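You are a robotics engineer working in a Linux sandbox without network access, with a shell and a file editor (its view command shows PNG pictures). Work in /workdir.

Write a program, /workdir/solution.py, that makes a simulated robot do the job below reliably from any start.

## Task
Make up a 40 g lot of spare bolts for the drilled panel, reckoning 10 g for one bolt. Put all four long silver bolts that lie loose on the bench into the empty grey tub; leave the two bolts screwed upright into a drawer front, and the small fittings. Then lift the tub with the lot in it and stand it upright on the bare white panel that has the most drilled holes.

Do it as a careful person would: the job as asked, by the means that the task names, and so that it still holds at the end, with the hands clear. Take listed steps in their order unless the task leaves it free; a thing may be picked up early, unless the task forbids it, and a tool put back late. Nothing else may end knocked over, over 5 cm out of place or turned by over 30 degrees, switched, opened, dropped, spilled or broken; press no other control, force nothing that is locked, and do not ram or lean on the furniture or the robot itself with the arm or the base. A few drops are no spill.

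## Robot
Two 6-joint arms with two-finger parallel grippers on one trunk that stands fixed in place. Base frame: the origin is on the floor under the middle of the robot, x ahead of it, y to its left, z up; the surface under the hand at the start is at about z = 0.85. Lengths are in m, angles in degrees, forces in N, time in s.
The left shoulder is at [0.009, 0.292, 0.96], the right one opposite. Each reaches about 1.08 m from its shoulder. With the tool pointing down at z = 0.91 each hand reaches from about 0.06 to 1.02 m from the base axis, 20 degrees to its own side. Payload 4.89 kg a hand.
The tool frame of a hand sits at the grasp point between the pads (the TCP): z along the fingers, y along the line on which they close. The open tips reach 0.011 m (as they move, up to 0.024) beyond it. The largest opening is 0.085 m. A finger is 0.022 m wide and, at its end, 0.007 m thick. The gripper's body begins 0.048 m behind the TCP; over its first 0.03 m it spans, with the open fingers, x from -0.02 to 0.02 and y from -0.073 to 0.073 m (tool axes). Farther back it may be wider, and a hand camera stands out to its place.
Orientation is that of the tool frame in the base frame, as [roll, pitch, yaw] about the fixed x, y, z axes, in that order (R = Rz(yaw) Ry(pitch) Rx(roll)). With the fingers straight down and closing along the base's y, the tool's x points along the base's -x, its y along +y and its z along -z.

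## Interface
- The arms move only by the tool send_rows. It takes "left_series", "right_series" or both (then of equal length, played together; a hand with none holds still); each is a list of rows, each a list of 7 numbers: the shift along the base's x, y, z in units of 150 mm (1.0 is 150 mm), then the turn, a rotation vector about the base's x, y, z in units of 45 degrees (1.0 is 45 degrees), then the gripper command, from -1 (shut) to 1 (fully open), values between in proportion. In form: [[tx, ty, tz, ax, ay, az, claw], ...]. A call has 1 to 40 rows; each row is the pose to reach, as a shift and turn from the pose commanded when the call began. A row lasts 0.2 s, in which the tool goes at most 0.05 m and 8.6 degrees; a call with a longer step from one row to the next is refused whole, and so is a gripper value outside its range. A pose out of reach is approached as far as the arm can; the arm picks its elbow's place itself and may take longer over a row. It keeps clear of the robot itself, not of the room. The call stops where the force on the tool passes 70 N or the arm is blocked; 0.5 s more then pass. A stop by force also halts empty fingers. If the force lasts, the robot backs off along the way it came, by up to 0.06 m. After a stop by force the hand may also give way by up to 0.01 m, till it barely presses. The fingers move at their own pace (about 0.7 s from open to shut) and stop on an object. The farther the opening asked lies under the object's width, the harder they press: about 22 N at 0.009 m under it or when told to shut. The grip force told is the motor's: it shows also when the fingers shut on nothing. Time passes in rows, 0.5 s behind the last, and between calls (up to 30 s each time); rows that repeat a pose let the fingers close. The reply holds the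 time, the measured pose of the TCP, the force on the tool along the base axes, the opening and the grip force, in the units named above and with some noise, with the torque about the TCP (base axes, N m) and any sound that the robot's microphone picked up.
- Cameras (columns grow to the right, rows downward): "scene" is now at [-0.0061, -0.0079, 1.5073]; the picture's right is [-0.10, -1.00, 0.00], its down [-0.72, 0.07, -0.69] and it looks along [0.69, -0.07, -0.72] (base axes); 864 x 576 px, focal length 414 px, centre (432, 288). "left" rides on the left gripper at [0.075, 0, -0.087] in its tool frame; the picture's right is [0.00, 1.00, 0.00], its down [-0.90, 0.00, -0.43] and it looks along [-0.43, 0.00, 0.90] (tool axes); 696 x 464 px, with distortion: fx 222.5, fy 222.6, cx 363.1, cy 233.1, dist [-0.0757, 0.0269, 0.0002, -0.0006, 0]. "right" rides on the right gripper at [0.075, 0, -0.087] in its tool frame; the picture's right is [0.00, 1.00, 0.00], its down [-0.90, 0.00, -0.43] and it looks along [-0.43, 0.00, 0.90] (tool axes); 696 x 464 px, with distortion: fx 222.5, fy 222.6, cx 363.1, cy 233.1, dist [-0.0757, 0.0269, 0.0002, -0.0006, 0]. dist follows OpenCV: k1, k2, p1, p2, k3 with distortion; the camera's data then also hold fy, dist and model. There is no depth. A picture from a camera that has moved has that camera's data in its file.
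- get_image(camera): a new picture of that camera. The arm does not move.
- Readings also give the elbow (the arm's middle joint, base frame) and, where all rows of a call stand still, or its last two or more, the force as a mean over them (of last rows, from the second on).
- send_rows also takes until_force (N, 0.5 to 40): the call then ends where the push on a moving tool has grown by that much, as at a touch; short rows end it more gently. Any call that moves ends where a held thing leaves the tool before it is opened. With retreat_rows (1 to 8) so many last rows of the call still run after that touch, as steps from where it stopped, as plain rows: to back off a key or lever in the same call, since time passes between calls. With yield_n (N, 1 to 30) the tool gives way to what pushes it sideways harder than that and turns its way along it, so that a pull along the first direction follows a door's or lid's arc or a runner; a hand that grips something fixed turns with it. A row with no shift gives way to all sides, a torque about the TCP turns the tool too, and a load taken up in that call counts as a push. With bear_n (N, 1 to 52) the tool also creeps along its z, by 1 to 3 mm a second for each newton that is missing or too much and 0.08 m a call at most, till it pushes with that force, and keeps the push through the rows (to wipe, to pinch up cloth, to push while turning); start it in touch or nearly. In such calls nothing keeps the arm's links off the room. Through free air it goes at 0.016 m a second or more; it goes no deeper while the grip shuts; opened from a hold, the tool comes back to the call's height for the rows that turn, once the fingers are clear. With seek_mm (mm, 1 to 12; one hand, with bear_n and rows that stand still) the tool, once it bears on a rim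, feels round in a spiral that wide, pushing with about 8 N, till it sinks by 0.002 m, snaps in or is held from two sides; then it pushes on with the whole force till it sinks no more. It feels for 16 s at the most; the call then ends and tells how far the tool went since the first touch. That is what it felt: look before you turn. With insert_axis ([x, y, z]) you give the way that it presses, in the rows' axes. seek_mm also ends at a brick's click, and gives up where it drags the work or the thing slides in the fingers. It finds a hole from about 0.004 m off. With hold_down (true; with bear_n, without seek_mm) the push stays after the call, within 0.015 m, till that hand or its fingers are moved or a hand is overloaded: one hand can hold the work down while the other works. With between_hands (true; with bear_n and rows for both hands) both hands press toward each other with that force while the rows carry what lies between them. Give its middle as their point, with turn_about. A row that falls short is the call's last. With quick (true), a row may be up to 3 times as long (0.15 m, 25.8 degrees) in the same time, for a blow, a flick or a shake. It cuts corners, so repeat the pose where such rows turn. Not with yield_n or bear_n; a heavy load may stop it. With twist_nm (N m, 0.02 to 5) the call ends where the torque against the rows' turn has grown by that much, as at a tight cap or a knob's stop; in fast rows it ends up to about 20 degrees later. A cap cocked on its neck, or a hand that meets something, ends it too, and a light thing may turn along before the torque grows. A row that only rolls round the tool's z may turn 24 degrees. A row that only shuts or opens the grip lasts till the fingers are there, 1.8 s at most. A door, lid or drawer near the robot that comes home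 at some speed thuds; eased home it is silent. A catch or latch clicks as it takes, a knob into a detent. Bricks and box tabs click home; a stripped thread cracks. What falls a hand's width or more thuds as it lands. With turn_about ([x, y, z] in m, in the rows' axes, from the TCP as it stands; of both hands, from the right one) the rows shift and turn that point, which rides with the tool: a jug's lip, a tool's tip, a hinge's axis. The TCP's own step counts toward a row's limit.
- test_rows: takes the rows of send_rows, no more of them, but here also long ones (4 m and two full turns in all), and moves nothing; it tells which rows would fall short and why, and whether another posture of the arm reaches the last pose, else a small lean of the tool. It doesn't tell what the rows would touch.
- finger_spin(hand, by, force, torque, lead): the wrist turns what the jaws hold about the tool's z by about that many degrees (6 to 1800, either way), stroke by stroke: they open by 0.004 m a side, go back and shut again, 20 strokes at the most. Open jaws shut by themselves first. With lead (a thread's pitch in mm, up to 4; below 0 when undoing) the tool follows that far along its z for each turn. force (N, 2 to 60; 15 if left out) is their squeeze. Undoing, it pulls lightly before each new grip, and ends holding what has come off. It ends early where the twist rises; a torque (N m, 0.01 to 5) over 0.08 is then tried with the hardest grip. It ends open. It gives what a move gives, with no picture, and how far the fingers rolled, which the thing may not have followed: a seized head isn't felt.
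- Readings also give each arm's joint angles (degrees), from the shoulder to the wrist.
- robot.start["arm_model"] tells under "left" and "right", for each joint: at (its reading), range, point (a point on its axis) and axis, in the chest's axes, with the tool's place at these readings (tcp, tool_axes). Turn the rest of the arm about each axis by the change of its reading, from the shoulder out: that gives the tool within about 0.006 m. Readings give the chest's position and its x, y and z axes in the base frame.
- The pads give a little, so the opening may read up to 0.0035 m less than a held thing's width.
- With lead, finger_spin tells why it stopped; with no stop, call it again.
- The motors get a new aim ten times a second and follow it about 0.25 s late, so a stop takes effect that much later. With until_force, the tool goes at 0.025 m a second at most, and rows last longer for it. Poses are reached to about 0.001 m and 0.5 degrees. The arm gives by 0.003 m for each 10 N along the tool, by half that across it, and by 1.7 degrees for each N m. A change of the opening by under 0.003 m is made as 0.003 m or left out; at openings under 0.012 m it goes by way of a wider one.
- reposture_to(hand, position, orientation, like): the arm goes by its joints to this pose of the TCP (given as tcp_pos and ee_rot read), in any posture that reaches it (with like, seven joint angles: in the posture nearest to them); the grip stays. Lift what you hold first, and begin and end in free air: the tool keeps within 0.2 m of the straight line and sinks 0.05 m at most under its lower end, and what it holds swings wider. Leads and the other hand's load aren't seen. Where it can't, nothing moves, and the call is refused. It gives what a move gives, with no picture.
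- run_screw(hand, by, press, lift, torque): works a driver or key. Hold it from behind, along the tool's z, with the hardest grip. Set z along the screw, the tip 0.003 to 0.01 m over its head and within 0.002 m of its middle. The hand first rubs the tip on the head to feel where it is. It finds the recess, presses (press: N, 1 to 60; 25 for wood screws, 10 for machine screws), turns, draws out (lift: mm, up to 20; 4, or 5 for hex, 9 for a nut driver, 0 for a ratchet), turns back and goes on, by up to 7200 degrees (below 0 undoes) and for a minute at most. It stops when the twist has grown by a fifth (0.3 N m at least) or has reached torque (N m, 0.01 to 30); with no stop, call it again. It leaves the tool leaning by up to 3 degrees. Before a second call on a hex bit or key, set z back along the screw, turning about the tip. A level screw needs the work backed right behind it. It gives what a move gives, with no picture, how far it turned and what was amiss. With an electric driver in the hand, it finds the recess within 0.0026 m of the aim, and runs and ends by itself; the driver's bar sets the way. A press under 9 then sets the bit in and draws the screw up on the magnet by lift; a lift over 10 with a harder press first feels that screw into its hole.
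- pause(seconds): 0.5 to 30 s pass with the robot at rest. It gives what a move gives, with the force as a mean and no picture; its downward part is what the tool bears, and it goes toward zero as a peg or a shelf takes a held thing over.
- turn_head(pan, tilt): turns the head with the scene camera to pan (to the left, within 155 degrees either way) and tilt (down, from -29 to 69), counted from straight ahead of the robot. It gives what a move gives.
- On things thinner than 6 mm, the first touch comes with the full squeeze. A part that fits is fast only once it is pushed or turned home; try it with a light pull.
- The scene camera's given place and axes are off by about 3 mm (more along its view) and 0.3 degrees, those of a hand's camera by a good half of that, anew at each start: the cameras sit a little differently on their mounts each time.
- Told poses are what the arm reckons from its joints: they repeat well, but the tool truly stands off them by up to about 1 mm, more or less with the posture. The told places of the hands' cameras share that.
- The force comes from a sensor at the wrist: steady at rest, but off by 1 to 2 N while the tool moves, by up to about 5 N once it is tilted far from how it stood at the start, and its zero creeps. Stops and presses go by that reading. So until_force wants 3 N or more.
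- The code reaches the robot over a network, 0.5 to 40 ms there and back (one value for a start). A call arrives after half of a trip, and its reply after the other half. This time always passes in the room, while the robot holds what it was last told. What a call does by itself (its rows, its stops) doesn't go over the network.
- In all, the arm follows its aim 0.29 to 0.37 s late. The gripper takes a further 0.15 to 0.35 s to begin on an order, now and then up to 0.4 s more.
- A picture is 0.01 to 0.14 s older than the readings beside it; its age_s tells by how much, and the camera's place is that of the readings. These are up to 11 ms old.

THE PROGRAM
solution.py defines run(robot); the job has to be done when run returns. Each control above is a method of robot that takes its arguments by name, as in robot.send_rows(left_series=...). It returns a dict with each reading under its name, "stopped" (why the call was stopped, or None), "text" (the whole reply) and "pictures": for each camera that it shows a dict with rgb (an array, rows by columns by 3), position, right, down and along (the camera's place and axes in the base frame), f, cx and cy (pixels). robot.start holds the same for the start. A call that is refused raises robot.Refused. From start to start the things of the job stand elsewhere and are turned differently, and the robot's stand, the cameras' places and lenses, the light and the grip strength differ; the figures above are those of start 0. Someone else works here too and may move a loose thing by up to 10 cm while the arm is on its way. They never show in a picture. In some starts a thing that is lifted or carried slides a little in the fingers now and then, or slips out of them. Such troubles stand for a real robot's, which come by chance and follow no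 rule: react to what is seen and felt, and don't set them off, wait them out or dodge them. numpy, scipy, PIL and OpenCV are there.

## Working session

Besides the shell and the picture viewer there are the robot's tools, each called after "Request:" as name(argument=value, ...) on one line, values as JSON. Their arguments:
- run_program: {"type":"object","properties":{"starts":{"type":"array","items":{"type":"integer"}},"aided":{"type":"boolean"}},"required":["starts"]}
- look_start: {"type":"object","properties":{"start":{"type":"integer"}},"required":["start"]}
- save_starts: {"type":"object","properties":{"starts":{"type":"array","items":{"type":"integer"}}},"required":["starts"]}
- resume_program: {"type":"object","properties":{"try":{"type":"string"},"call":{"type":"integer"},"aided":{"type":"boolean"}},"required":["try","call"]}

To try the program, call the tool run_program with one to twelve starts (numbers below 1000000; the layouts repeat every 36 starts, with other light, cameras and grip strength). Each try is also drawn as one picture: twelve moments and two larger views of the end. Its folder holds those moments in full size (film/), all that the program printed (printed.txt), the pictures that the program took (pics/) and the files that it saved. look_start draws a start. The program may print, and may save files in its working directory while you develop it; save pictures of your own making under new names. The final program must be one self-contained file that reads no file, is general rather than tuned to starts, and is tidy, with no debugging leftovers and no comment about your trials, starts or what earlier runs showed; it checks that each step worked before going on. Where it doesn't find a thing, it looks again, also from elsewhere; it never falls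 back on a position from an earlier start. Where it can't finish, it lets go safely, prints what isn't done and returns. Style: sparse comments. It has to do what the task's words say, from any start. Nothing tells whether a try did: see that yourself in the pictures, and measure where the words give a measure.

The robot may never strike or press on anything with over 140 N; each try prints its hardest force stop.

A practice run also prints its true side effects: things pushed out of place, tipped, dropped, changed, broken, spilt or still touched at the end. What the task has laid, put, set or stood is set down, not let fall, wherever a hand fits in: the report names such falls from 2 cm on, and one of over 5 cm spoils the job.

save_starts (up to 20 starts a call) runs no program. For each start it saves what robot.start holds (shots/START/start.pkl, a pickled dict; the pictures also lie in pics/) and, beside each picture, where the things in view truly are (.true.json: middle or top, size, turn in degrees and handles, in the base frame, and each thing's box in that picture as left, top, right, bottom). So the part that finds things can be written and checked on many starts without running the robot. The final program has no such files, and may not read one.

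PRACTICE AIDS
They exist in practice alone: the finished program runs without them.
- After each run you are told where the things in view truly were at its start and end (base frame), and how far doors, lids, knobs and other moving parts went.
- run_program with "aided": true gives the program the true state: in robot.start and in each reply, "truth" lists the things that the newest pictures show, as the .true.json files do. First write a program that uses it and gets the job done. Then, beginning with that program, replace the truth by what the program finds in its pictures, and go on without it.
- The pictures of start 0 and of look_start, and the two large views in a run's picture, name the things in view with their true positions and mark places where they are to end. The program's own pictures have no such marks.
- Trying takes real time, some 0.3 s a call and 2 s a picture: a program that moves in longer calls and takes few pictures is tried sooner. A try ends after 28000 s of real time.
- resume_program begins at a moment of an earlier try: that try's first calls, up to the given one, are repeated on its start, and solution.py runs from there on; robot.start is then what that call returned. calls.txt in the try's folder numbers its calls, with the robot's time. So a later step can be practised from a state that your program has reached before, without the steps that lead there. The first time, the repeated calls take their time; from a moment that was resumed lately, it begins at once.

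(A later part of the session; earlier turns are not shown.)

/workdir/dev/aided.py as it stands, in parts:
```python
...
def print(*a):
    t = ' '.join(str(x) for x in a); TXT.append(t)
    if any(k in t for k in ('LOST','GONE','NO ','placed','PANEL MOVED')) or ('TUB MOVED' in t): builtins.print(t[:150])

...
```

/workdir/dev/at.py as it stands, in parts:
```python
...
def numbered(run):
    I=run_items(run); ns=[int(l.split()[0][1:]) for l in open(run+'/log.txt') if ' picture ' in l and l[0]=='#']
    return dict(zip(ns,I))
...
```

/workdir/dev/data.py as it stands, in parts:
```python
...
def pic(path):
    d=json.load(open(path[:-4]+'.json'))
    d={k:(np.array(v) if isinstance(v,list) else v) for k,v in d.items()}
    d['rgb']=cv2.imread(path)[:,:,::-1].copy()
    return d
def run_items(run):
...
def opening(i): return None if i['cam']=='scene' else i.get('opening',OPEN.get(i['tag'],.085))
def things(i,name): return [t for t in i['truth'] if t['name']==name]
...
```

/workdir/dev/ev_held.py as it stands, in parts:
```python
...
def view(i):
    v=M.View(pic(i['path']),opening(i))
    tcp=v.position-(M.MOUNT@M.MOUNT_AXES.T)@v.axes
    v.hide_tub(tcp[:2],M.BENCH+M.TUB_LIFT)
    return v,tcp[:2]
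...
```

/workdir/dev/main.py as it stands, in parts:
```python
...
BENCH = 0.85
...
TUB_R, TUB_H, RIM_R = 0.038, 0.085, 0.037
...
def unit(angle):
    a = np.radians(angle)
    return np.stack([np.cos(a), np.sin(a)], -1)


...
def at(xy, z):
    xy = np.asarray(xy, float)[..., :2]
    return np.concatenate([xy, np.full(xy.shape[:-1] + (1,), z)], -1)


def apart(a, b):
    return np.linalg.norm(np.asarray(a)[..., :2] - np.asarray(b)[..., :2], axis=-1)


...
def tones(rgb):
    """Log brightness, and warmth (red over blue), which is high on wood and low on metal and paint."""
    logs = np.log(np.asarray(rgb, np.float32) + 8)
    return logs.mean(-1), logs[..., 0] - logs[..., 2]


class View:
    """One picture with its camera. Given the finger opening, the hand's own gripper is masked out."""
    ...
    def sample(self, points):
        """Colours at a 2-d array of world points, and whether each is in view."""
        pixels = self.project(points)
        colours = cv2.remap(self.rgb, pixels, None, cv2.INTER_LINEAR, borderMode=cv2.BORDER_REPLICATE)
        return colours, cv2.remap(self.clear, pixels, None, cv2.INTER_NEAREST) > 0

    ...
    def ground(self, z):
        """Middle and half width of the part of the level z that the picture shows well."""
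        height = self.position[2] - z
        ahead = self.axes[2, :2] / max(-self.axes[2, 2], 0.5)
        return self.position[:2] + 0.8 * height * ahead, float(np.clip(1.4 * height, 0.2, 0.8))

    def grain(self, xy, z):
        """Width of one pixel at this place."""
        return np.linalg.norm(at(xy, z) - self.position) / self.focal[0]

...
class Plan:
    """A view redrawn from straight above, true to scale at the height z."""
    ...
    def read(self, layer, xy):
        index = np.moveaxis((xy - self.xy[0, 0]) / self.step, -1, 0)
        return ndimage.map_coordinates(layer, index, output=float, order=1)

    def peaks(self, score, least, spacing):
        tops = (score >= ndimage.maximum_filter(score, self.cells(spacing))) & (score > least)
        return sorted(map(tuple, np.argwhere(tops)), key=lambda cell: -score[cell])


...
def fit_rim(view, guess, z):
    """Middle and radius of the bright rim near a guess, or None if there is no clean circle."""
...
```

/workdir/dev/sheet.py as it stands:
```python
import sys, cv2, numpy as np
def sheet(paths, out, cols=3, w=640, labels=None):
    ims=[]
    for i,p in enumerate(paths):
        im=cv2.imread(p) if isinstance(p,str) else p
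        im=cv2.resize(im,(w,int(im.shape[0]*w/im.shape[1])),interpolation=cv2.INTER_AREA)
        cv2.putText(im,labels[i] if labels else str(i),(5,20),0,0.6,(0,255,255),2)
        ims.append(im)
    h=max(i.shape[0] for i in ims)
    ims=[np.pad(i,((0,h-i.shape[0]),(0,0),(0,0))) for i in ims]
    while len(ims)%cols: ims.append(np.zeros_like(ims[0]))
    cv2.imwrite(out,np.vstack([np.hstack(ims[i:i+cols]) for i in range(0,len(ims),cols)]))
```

View /workdir/dev/s1.png

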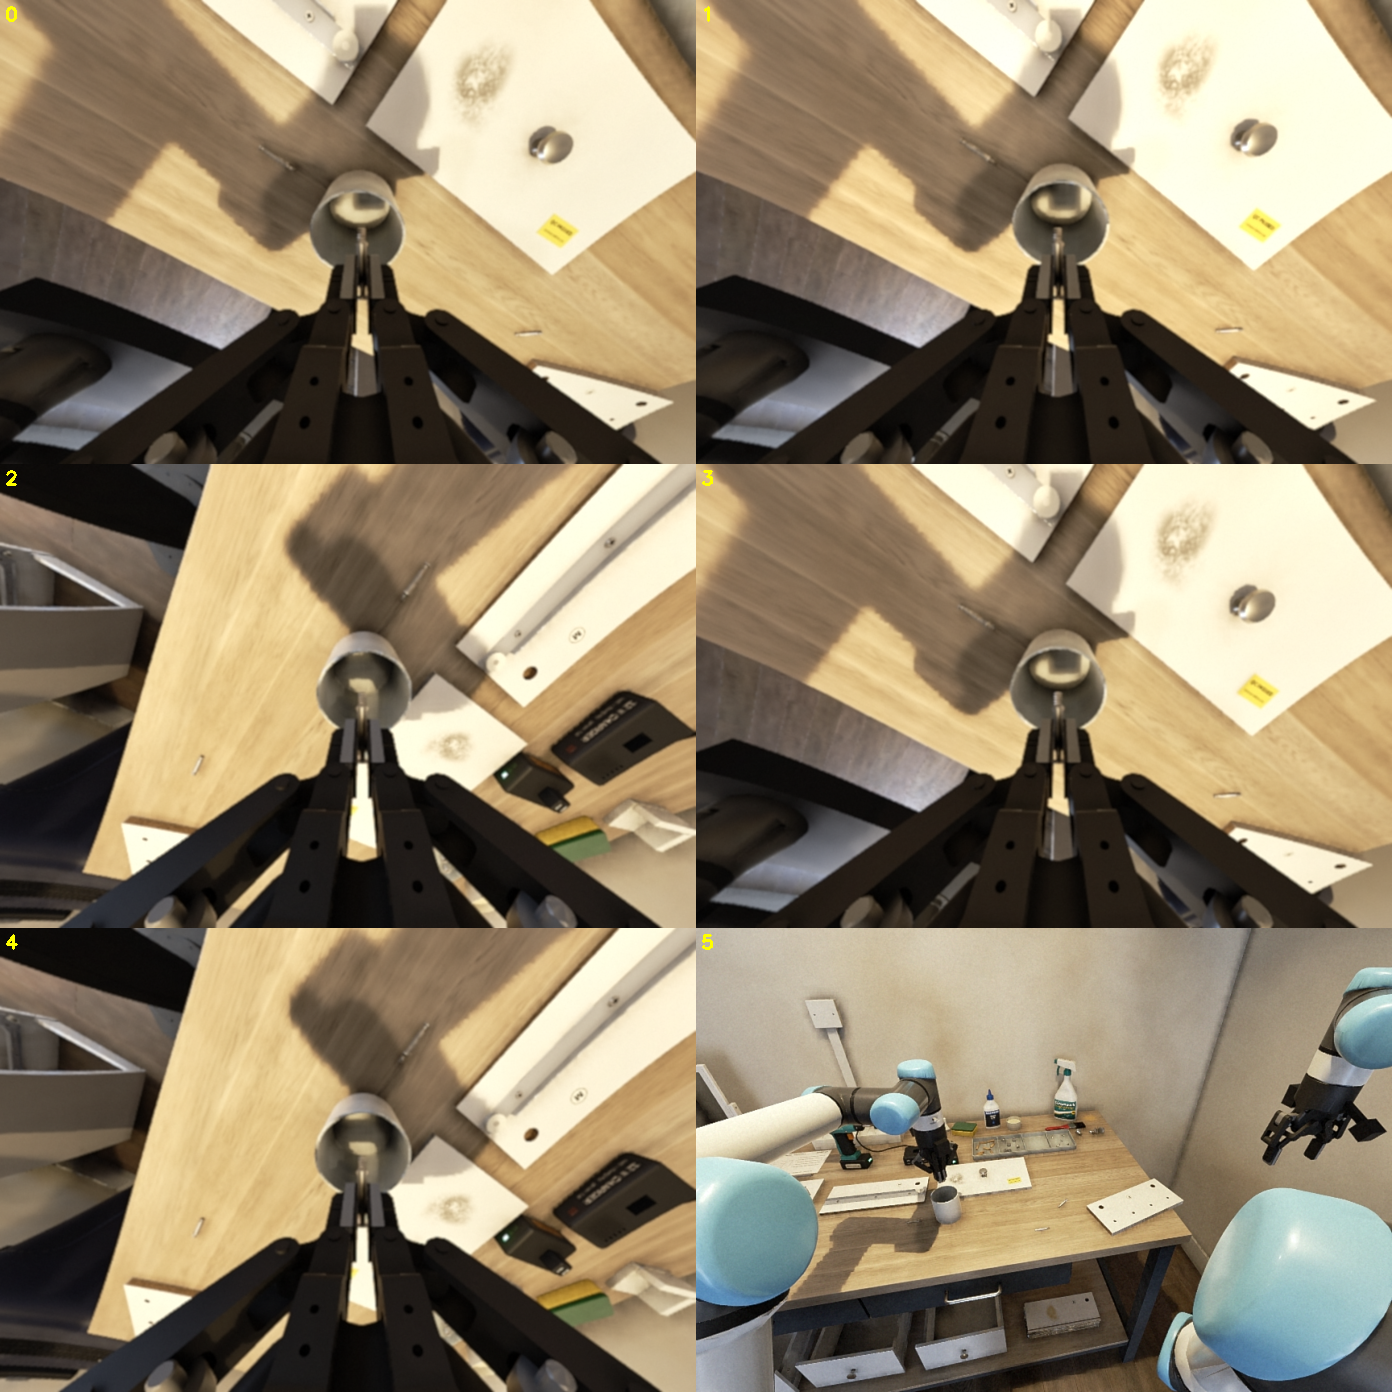

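```bash
cd /workdir && cat dev/ev_rim.py; cat dev/data.py; cat > dev/why_tub.py <<'EOF'
import sys; sys.path.insert(0,'dev')
from at import *
def why_tub(view, xy, foot=BENCH):
    z = foot + TUB_H
    centre, half = view.ground(z)
    plan = Plan(view, centre, half, z, float(np.clip(half / 200, 0.001, 0.002)))
    inset = max(0.004, 2 * view.grain(centre, z))
    light = cv2.GaussianBlur(plan.light, (0, 0), 0.001 / plan.step)
    score, count = np.zeros_like(light), np.zeros_like(light)
    for ray in unit(np.arange(0, 360, 10)):
        outer, inner = (tuple(-np.round(ray * r / plan.step).astype(int)) for r in (RIM_R, RIM_R - inset))
        seen = np.roll(plan.seen, outer, (0, 1)) & np.roll(plan.seen, inner, (0, 1))
        score += seen * np.tanh((np.roll(light, outer, (0, 1)) - np.roll(light, inner, (0, 1))) / 0.12)
        count += seen
    score /= np.maximum(count, 20)
    score *= apart(plan.xy, xy) < 0.16
    for cell in plan.peaks(score, 0.3, 0.03)[:3]:
        c=fit_rim(view, plan.xy[cell], z)
        wall = plan.xy[cell] + 0.029 * unit(np.arange(0, 360, 10))
        wall = wall[plan.read(plan.seen, wall) > 0.5]
        print('  score %.2f'%score[cell], 'off', np.round(1000*(plan.xy[cell]-xy),1), c, 'warm %.2f wood %.2f'%(np.median(plan.read(plan.warmth, wall)), view.wood[1]))
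    p=Plan(view,xy,0.06,z,0.0004)
    return (p.rgb*p.seen[...,None])[:,:,::-1].astype(np.uint8)
if __name__=='__main__':
    N=numbered(sys.argv[1]); ims=[]
    for a in sys.argv[2:]:
        i=N[int(a)]; v=View(pic(i['path']),opening(i)); t=things(i,'glue tub')
        print(a, i['path'], [x['centre'] for x in t])
        if t: ims.append(why_tub(v,np.array(t[0]['centre'][:2])))
    sheet(ims,'dev/s1.png',4,340)
EOF
python dev/why_tub.py runs/024_start79 11 22 24 27 29 32 59 64 67 96 135 165 200 222
```

```text
import sys; sys.path.insert(0,'dev')
from data import *
from multiprocessing import Pool
import main as M
def items():
    out=[]
    for r in sorted(glob.glob('runs/0[12][0-9]_start*')):
        if not os.path.exists(r+'/log.pkl'): continue
        try: its=run_items(r)
        except AssertionError: continue
        out+=[i for i in its if i['cam']!='scene' and things(i,'glue tub') and (i['tag']=='centre_over_tub' or i['tag']=='place_tub' and opening(i)>0.08)][:30]
    return out
def one(i):
    t=things(i,'glue tub')[0]; v=M.View(pic(i['path']),opening(i))
    c=M.fit_rim(v,np.array(t['centre'][:2]),t['foot_top_z'][0]+M.TUB_H)
    return np.nan if c is None else c[2], opening(i), t['foot_top_z'][0], i['run']
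if __name__=='__main__':
    with Pool(2) as p: res=p.map(one,items())
    A=np.array([r[:3] for r in res]); print(len(A),np.isnan(A[:,0]).sum())
    for name,m in(('bolt',A[:,1]<0.02),('open bench',(A[:,1]>0.02)&(A[:,2]<0.86)),('panel',A[:,2]>0.86)):
        print(name,m.sum(),np.nanpercentile(A[m,0],[0,1,10,50,90,99,100]).round(4))
import glob, json, pickle, os, re, numpy as np, cv2
def pic(path):
    d=json.load(open(path[:-4]+'.json'))
    d={k:(np.array(v) if isinstance(v,list) else v) for k,v in d.items()}
    d['rgb']=cv2.imread(path)[:,:,::-1].copy()
    return d
def run_items(run):
    L=pickle.load(open(run+'/log.pkl','rb'))
    ps=[p for p in sorted(glob.glob(run+'/pics/*.png')) if not os.path.basename(p).startswith('000')]
    assert len(ps)==len(L['log']),(run,len(ps),len(L['log']))
    out=[]
    for p,e in zip(ps,L['log']):
        assert e['cam'] in p
        out.append(dict(path=p,tag=e['tag'],cam=e['cam'],state=e['reply'],truth=e['reply'].get('truth',[]),run=run,**({'opening':e['opening']} if e.get('opening') is not None else {})))
    return out
def all_items(pat='runs/00[5-9]_start*'):
    return [i for r in sorted(glob.glob(pat)) if os.path.exists(r+'/log.pkl') for i in run_items(r)]
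def start_items():
    out=[]
    for d in sorted(glob.glob('shots/*'),key=lambda s:int(s.split('/')[1])):
        s=pickle.load(open(d+'/start.pkl','rb')); s.pop('pictures')
        tr={}
        for c in ('scene','left','right'):
            for t in json.load(open(f'{d}/pics/000_{c}.true.json'))['things']: tr[(t['name'],tuple(t.get('centre',[0])))]=t
        for c in ('scene','left','right'):
            out.append(dict(path=f'{d}/pics/000_{c}.png',tag='start',cam=c,state=s,truth=list(tr.values()),run=d))
    return out
OPEN=dict(bolt_look=.05,bolt_hover=.02,tub_above=.006,tub_in=.006,tub_lifted=.075,panel_over=.075)
def opening(i): return None if i['cam']=='scene' else i.get('opening',OPEN.get(i['tag'],.085))
def things(i,name): return [t for t in i['truth'] if t['name']==name]
def loose_truth(items):
    """All loose bolt places per run (any time)."""
    d={}
    for i in items:
        for t in things(i,'spare cam bolt'):
            if t['centre'][2]<0.855: d.setdefault(i['run'],{})[tuple(np.round(t['centre'],2))]=t
    return d
11 runs/024_start79/pics/013_left.png [[0.709, 0.124, 0.893]]
  score 0.57 off [-26.7   5.5] None warm 0.33 wood 0.50
  score 0.52 off [-129.4   60.3] None warm 0.42 wood 0.50
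  score 0.41 off [ 0.7 -0.2] None warm 0.33 wood 0.50
22 runs/024_start79/pics/027_left.png [[0.709, 0.124, 0.893]]
  score 0.84 off [-1.   0.3] [0.70677348 0.12409416 0.03834209] warm 0.30 wood 0.51
  score 0.54 off [86.6 48.1] None warm 0.24 wood 0.51
  score 0.54 off [119.6  76.5] None warm 0.43 wood 0.51
24 runs/024_start79/pics/029_left.png [[0.709, 0.124, 0.893]]
  score 0.90 off [-1.  -0.4] None warm 0.28 wood 0.51
  score 0.56 off [-21.6 -11.8] None warm 0.29 wood 0.51
  score 0.53 off [117.1  76.4] None warm 0.43 wood 0.51
27 runs/024_start79/pics/032_left.png [[0.709, 0.124, 0.893]]
  score 0.98 off [-1.3 -0.4] [0.70868035 0.12307664 0.03823939] warm 0.26 wood 0.51
  score 0.54 off [-68.8  76.3] None warm 0.43 wood 0.51
  score 0.51 off [-48.2  70.6] None warm 0.43 wood 0.51
29 runs/024_start79/pics/035_left.png [[0.709, 0.124, 0.893]]
  score 0.90 off [-0.4  0.3] None warm 0.30 wood 0.51
  score 0.61 off [-19.8 -11.1] None warm 0.30 wood 0.51
  score 0.51 off [79.4 48.2] None warm 0.26 wood 0.51
32 runs/024_start79/pics/038_left.png [[0.709, 0.124, 0.893]]
  score 0.97 off [ 0.2 -1.2] None warm 0.26 wood 0.51
  score 0.58 off [46.  56.1] None warm 0.33 wood 0.51
  score 0.53 off [-65.1  76.7] None warm 0.43 wood 0.51
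59 runs/024_start79/pics/074_left.png [[0.709, 0.124, 0.893]]
  score 0.87 off [0.  0.7] None warm 0.29 wood 0.51
  score 0.61 off [-18.3  -8.5] None warm 0.34 wood 0.51
  score 0.59 off [119.3  76.4] None warm 0.42 wood 0.51
64 runs/024_start79/pics/080_left.png [[0.709, 0.124, 0.893]]
  score 0.80 off [-1.8  0.8] None warm 0.28 wood 0.51
  score 0.56 off [14.1 17.9] None warm 0.37 wood 0.51
  score 0.55 off [116.7  78.3] None warm 0.43 wood 0.51
67 runs/024_start79/pics/083_left.png [[0.709, 0.124, 0.893]]
  score 0.96 off [ 0.7 -1.3] None warm 0.27 wood 0.51
  score 0.54 off [39.4 60.2] None warm 0.40 wood 0.51
  score 0.54 off [-54.   61.4] None warm 0.43 wood 0.51
96 runs/024_start79/pics/119_left.png [[0.709, 0.124, 0.893]]
  score 0.80 off [-2.3  0.3] None warm 0.30 wood 0.51
  score 0.59 off [17.2 18.6] None warm 0.39 wood 0.51
  score 0.59 off [118.1  78.2] None warm 0.43 wood 0.51
135 runs/024_start79/pics/162_left.png [[0.709, 0.124, 0.893]]
  score 0.90 off [-1.1  0.3] None warm 0.29 wood 0.51
  score 0.53 off [116.9  76.3] None warm 0.43 wood 0.51
  score 0.50 off [78.3 49.1] None warm 0.32 wood 0.51
165 runs/024_start79/pics/195_left.png [[0.709, 0.124, 0.893]]
  score 0.89 off [-0.2  0.6] None warm 0.30 wood 0.51
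  score 0.60 off [119.4  76.5] None warm 0.43 wood 0.51
  score 0.53 off [86.  48.9] None warm 0.25 wood 0.51
200 runs/024_start79/pics/232_left.png [[0.709, 0.124, 0.893]]
  score 0.43 off [-143.3  -64.1] None warm 0.42 wood 0.48
  score 0.40 off [-87.5 -76.7] None warm 0.42 wood 0.48
  score 0.37 off [  80.2 -130.3] None warm 0.16 wood 0.48
222 runs/024_start79/pics/256_right.png [[0.709, 0.124, 0.893]]
```

View /workdir/dev/s1.png

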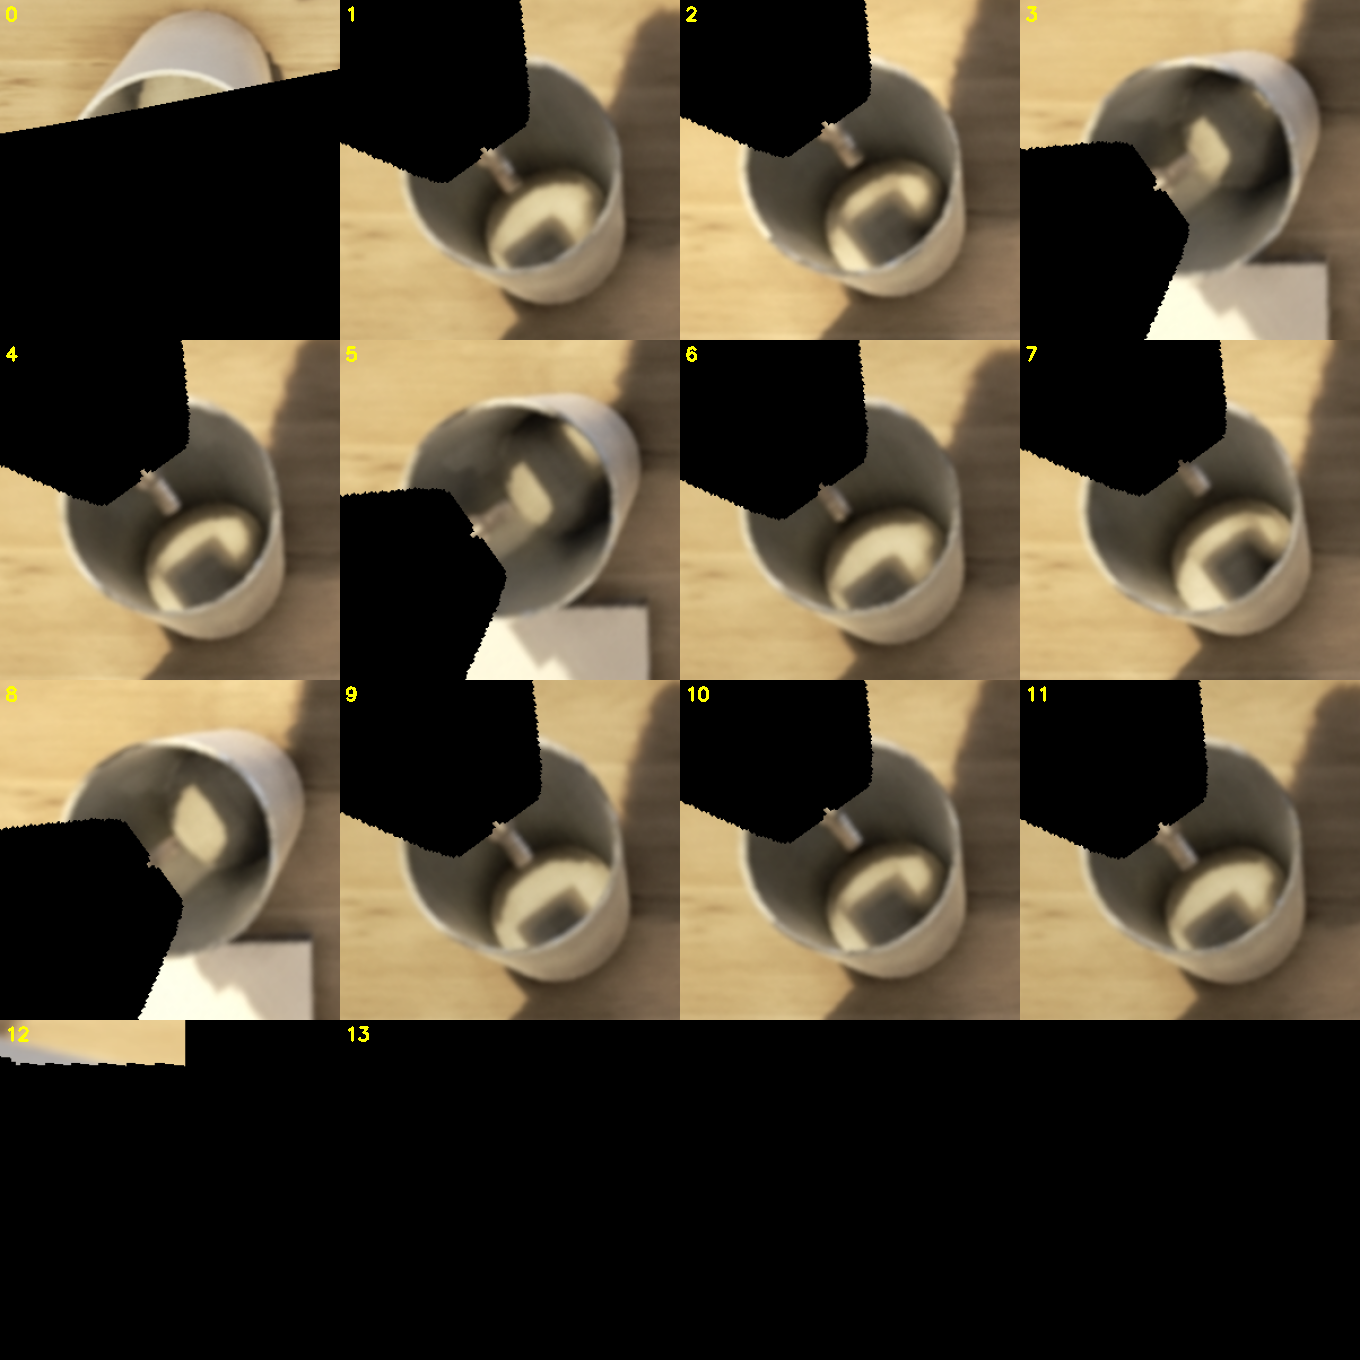

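```bash
cd /workdir && cat > dev/ev_tub2.py <<'EOF'
import sys; sys.path.insert(0,'dev')
from data import *
from multiprocessing import Pool
import main as M
from main import *
def items():
    out=[]
    for r in sorted(glob.glob('runs/0[12][0-9]_start*')):
        if not os.path.exists(r+'/log.pkl'): continue
        try: its=run_items(r)
        except AssertionError: continue
        out+=[i for i in its if i['cam']!='scene'][:70]
    return out
def fit(view, guess, z):
    rays, pitch = unit(np.arange(0, 360, 5)), 0.0004
    circle, grain = np.array([*guess, RIM_R]), view.grain(guess, z)
    inset = round(max(0.003, 1.8 * grain) / pitch)
    for span in (0.007, 0.004):
        radii = circle[2] + np.arange(-span - inset * pitch, span + inset * pitch, pitch)
        rings = circle[:2] + rays[:, None] * radii[:, None]
        colours, seen = view.sample(at(rings, z))
        light = ndimage.gaussian_filter(tones(colours)[0], (0.5, 1))
        middle = light[:, inset:-inset]
        rise = middle - light[:, :-2 * inset]
        index = (rise + 0.5 * np.minimum(middle - light[:, 2 * inset:], rise)).argmax(1)
        rows = np.arange(len(rays))
        seen = seen[:, inset:-inset].all(1)
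        points = rings[rows, index + inset][seen & (rise[rows, index] > 0.06)]
        if len(points) < 26:
            return None
        f = optimize.least_squares(lambda c: apart(points, c) - c[2], circle, loss="cauchy", f_scale=0.0006)
        circle = f.x
    return circle, seen.mean(), [ (np.abs(f.fun) < max(t, 0.5 * grain)).sum()/seen.sum() for t in (0.0012,0.0016,0.002)]
def one(i):
    t=things(i,'glue tub'); view=View(pic(i['path']),opening(i)); out=[]
    foot=t[0]['foot_top_z'][0] if t else BENCH
    z=foot+TUB_H
    centre, half = view.ground(z)
    plan = Plan(view, centre, half, z, float(np.clip(half / 200, 0.001, 0.002)))
    inset = max(0.004, 2 * view.grain(centre, z))
    light = cv2.GaussianBlur(plan.light, (0, 0), 0.001 / plan.step)
    score, count = np.zeros_like(light), np.zeros_like(light)
    for ray in unit(np.arange(0, 360, 10)):
        outer, inner = (tuple(-np.round(ray * r / plan.step).astype(int)) for r in (RIM_R, RIM_R - inset))
        seen = np.roll(plan.seen, outer, (0, 1)) & np.roll(plan.seen, inner, (0, 1))
        score += seen * np.tanh((np.roll(light, outer, (0, 1)) - np.roll(light, inner, (0, 1))) / 0.12)
        count += seen
    score /= np.maximum(count, 20)
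    for cell in plan.peaks(score, 0.6, 0.03)[:5]:
        r=fit(view,plan.xy[cell],z)
        if r is None: continue
        c,sm,on=r
        wall = c[:2] + 0.029 * unit(np.arange(0, 360, 10))
        wall = wall[plan.read(plan.seen, wall) > 0.5]
        ok=len(wall) > 10 and np.median(plan.read(plan.warmth, wall)) < view.wood[1] - 0.06
        err=apart(c,np.array(t[0]['centre'])) if t else 9
        out.append(dict(err=err,score=score[cell],r=c[2],seen=sm,on=on,wall=ok,xy=c[:2]))
    return dict(path=i['path'],tag=i['tag'],has=bool(t),c=out,opening=opening(i))
if __name__=='__main__':
    I=items(); print(len(I))
    with Pool(2) as p: res=p.map(one,I,20)
    pickle.dump(res,open('dev/tub2.pkl','wb'))
EOF
OMP_NUM_THREADS=1 timeout 570 python dev/ev_tub2.py
```

```text
2299
```

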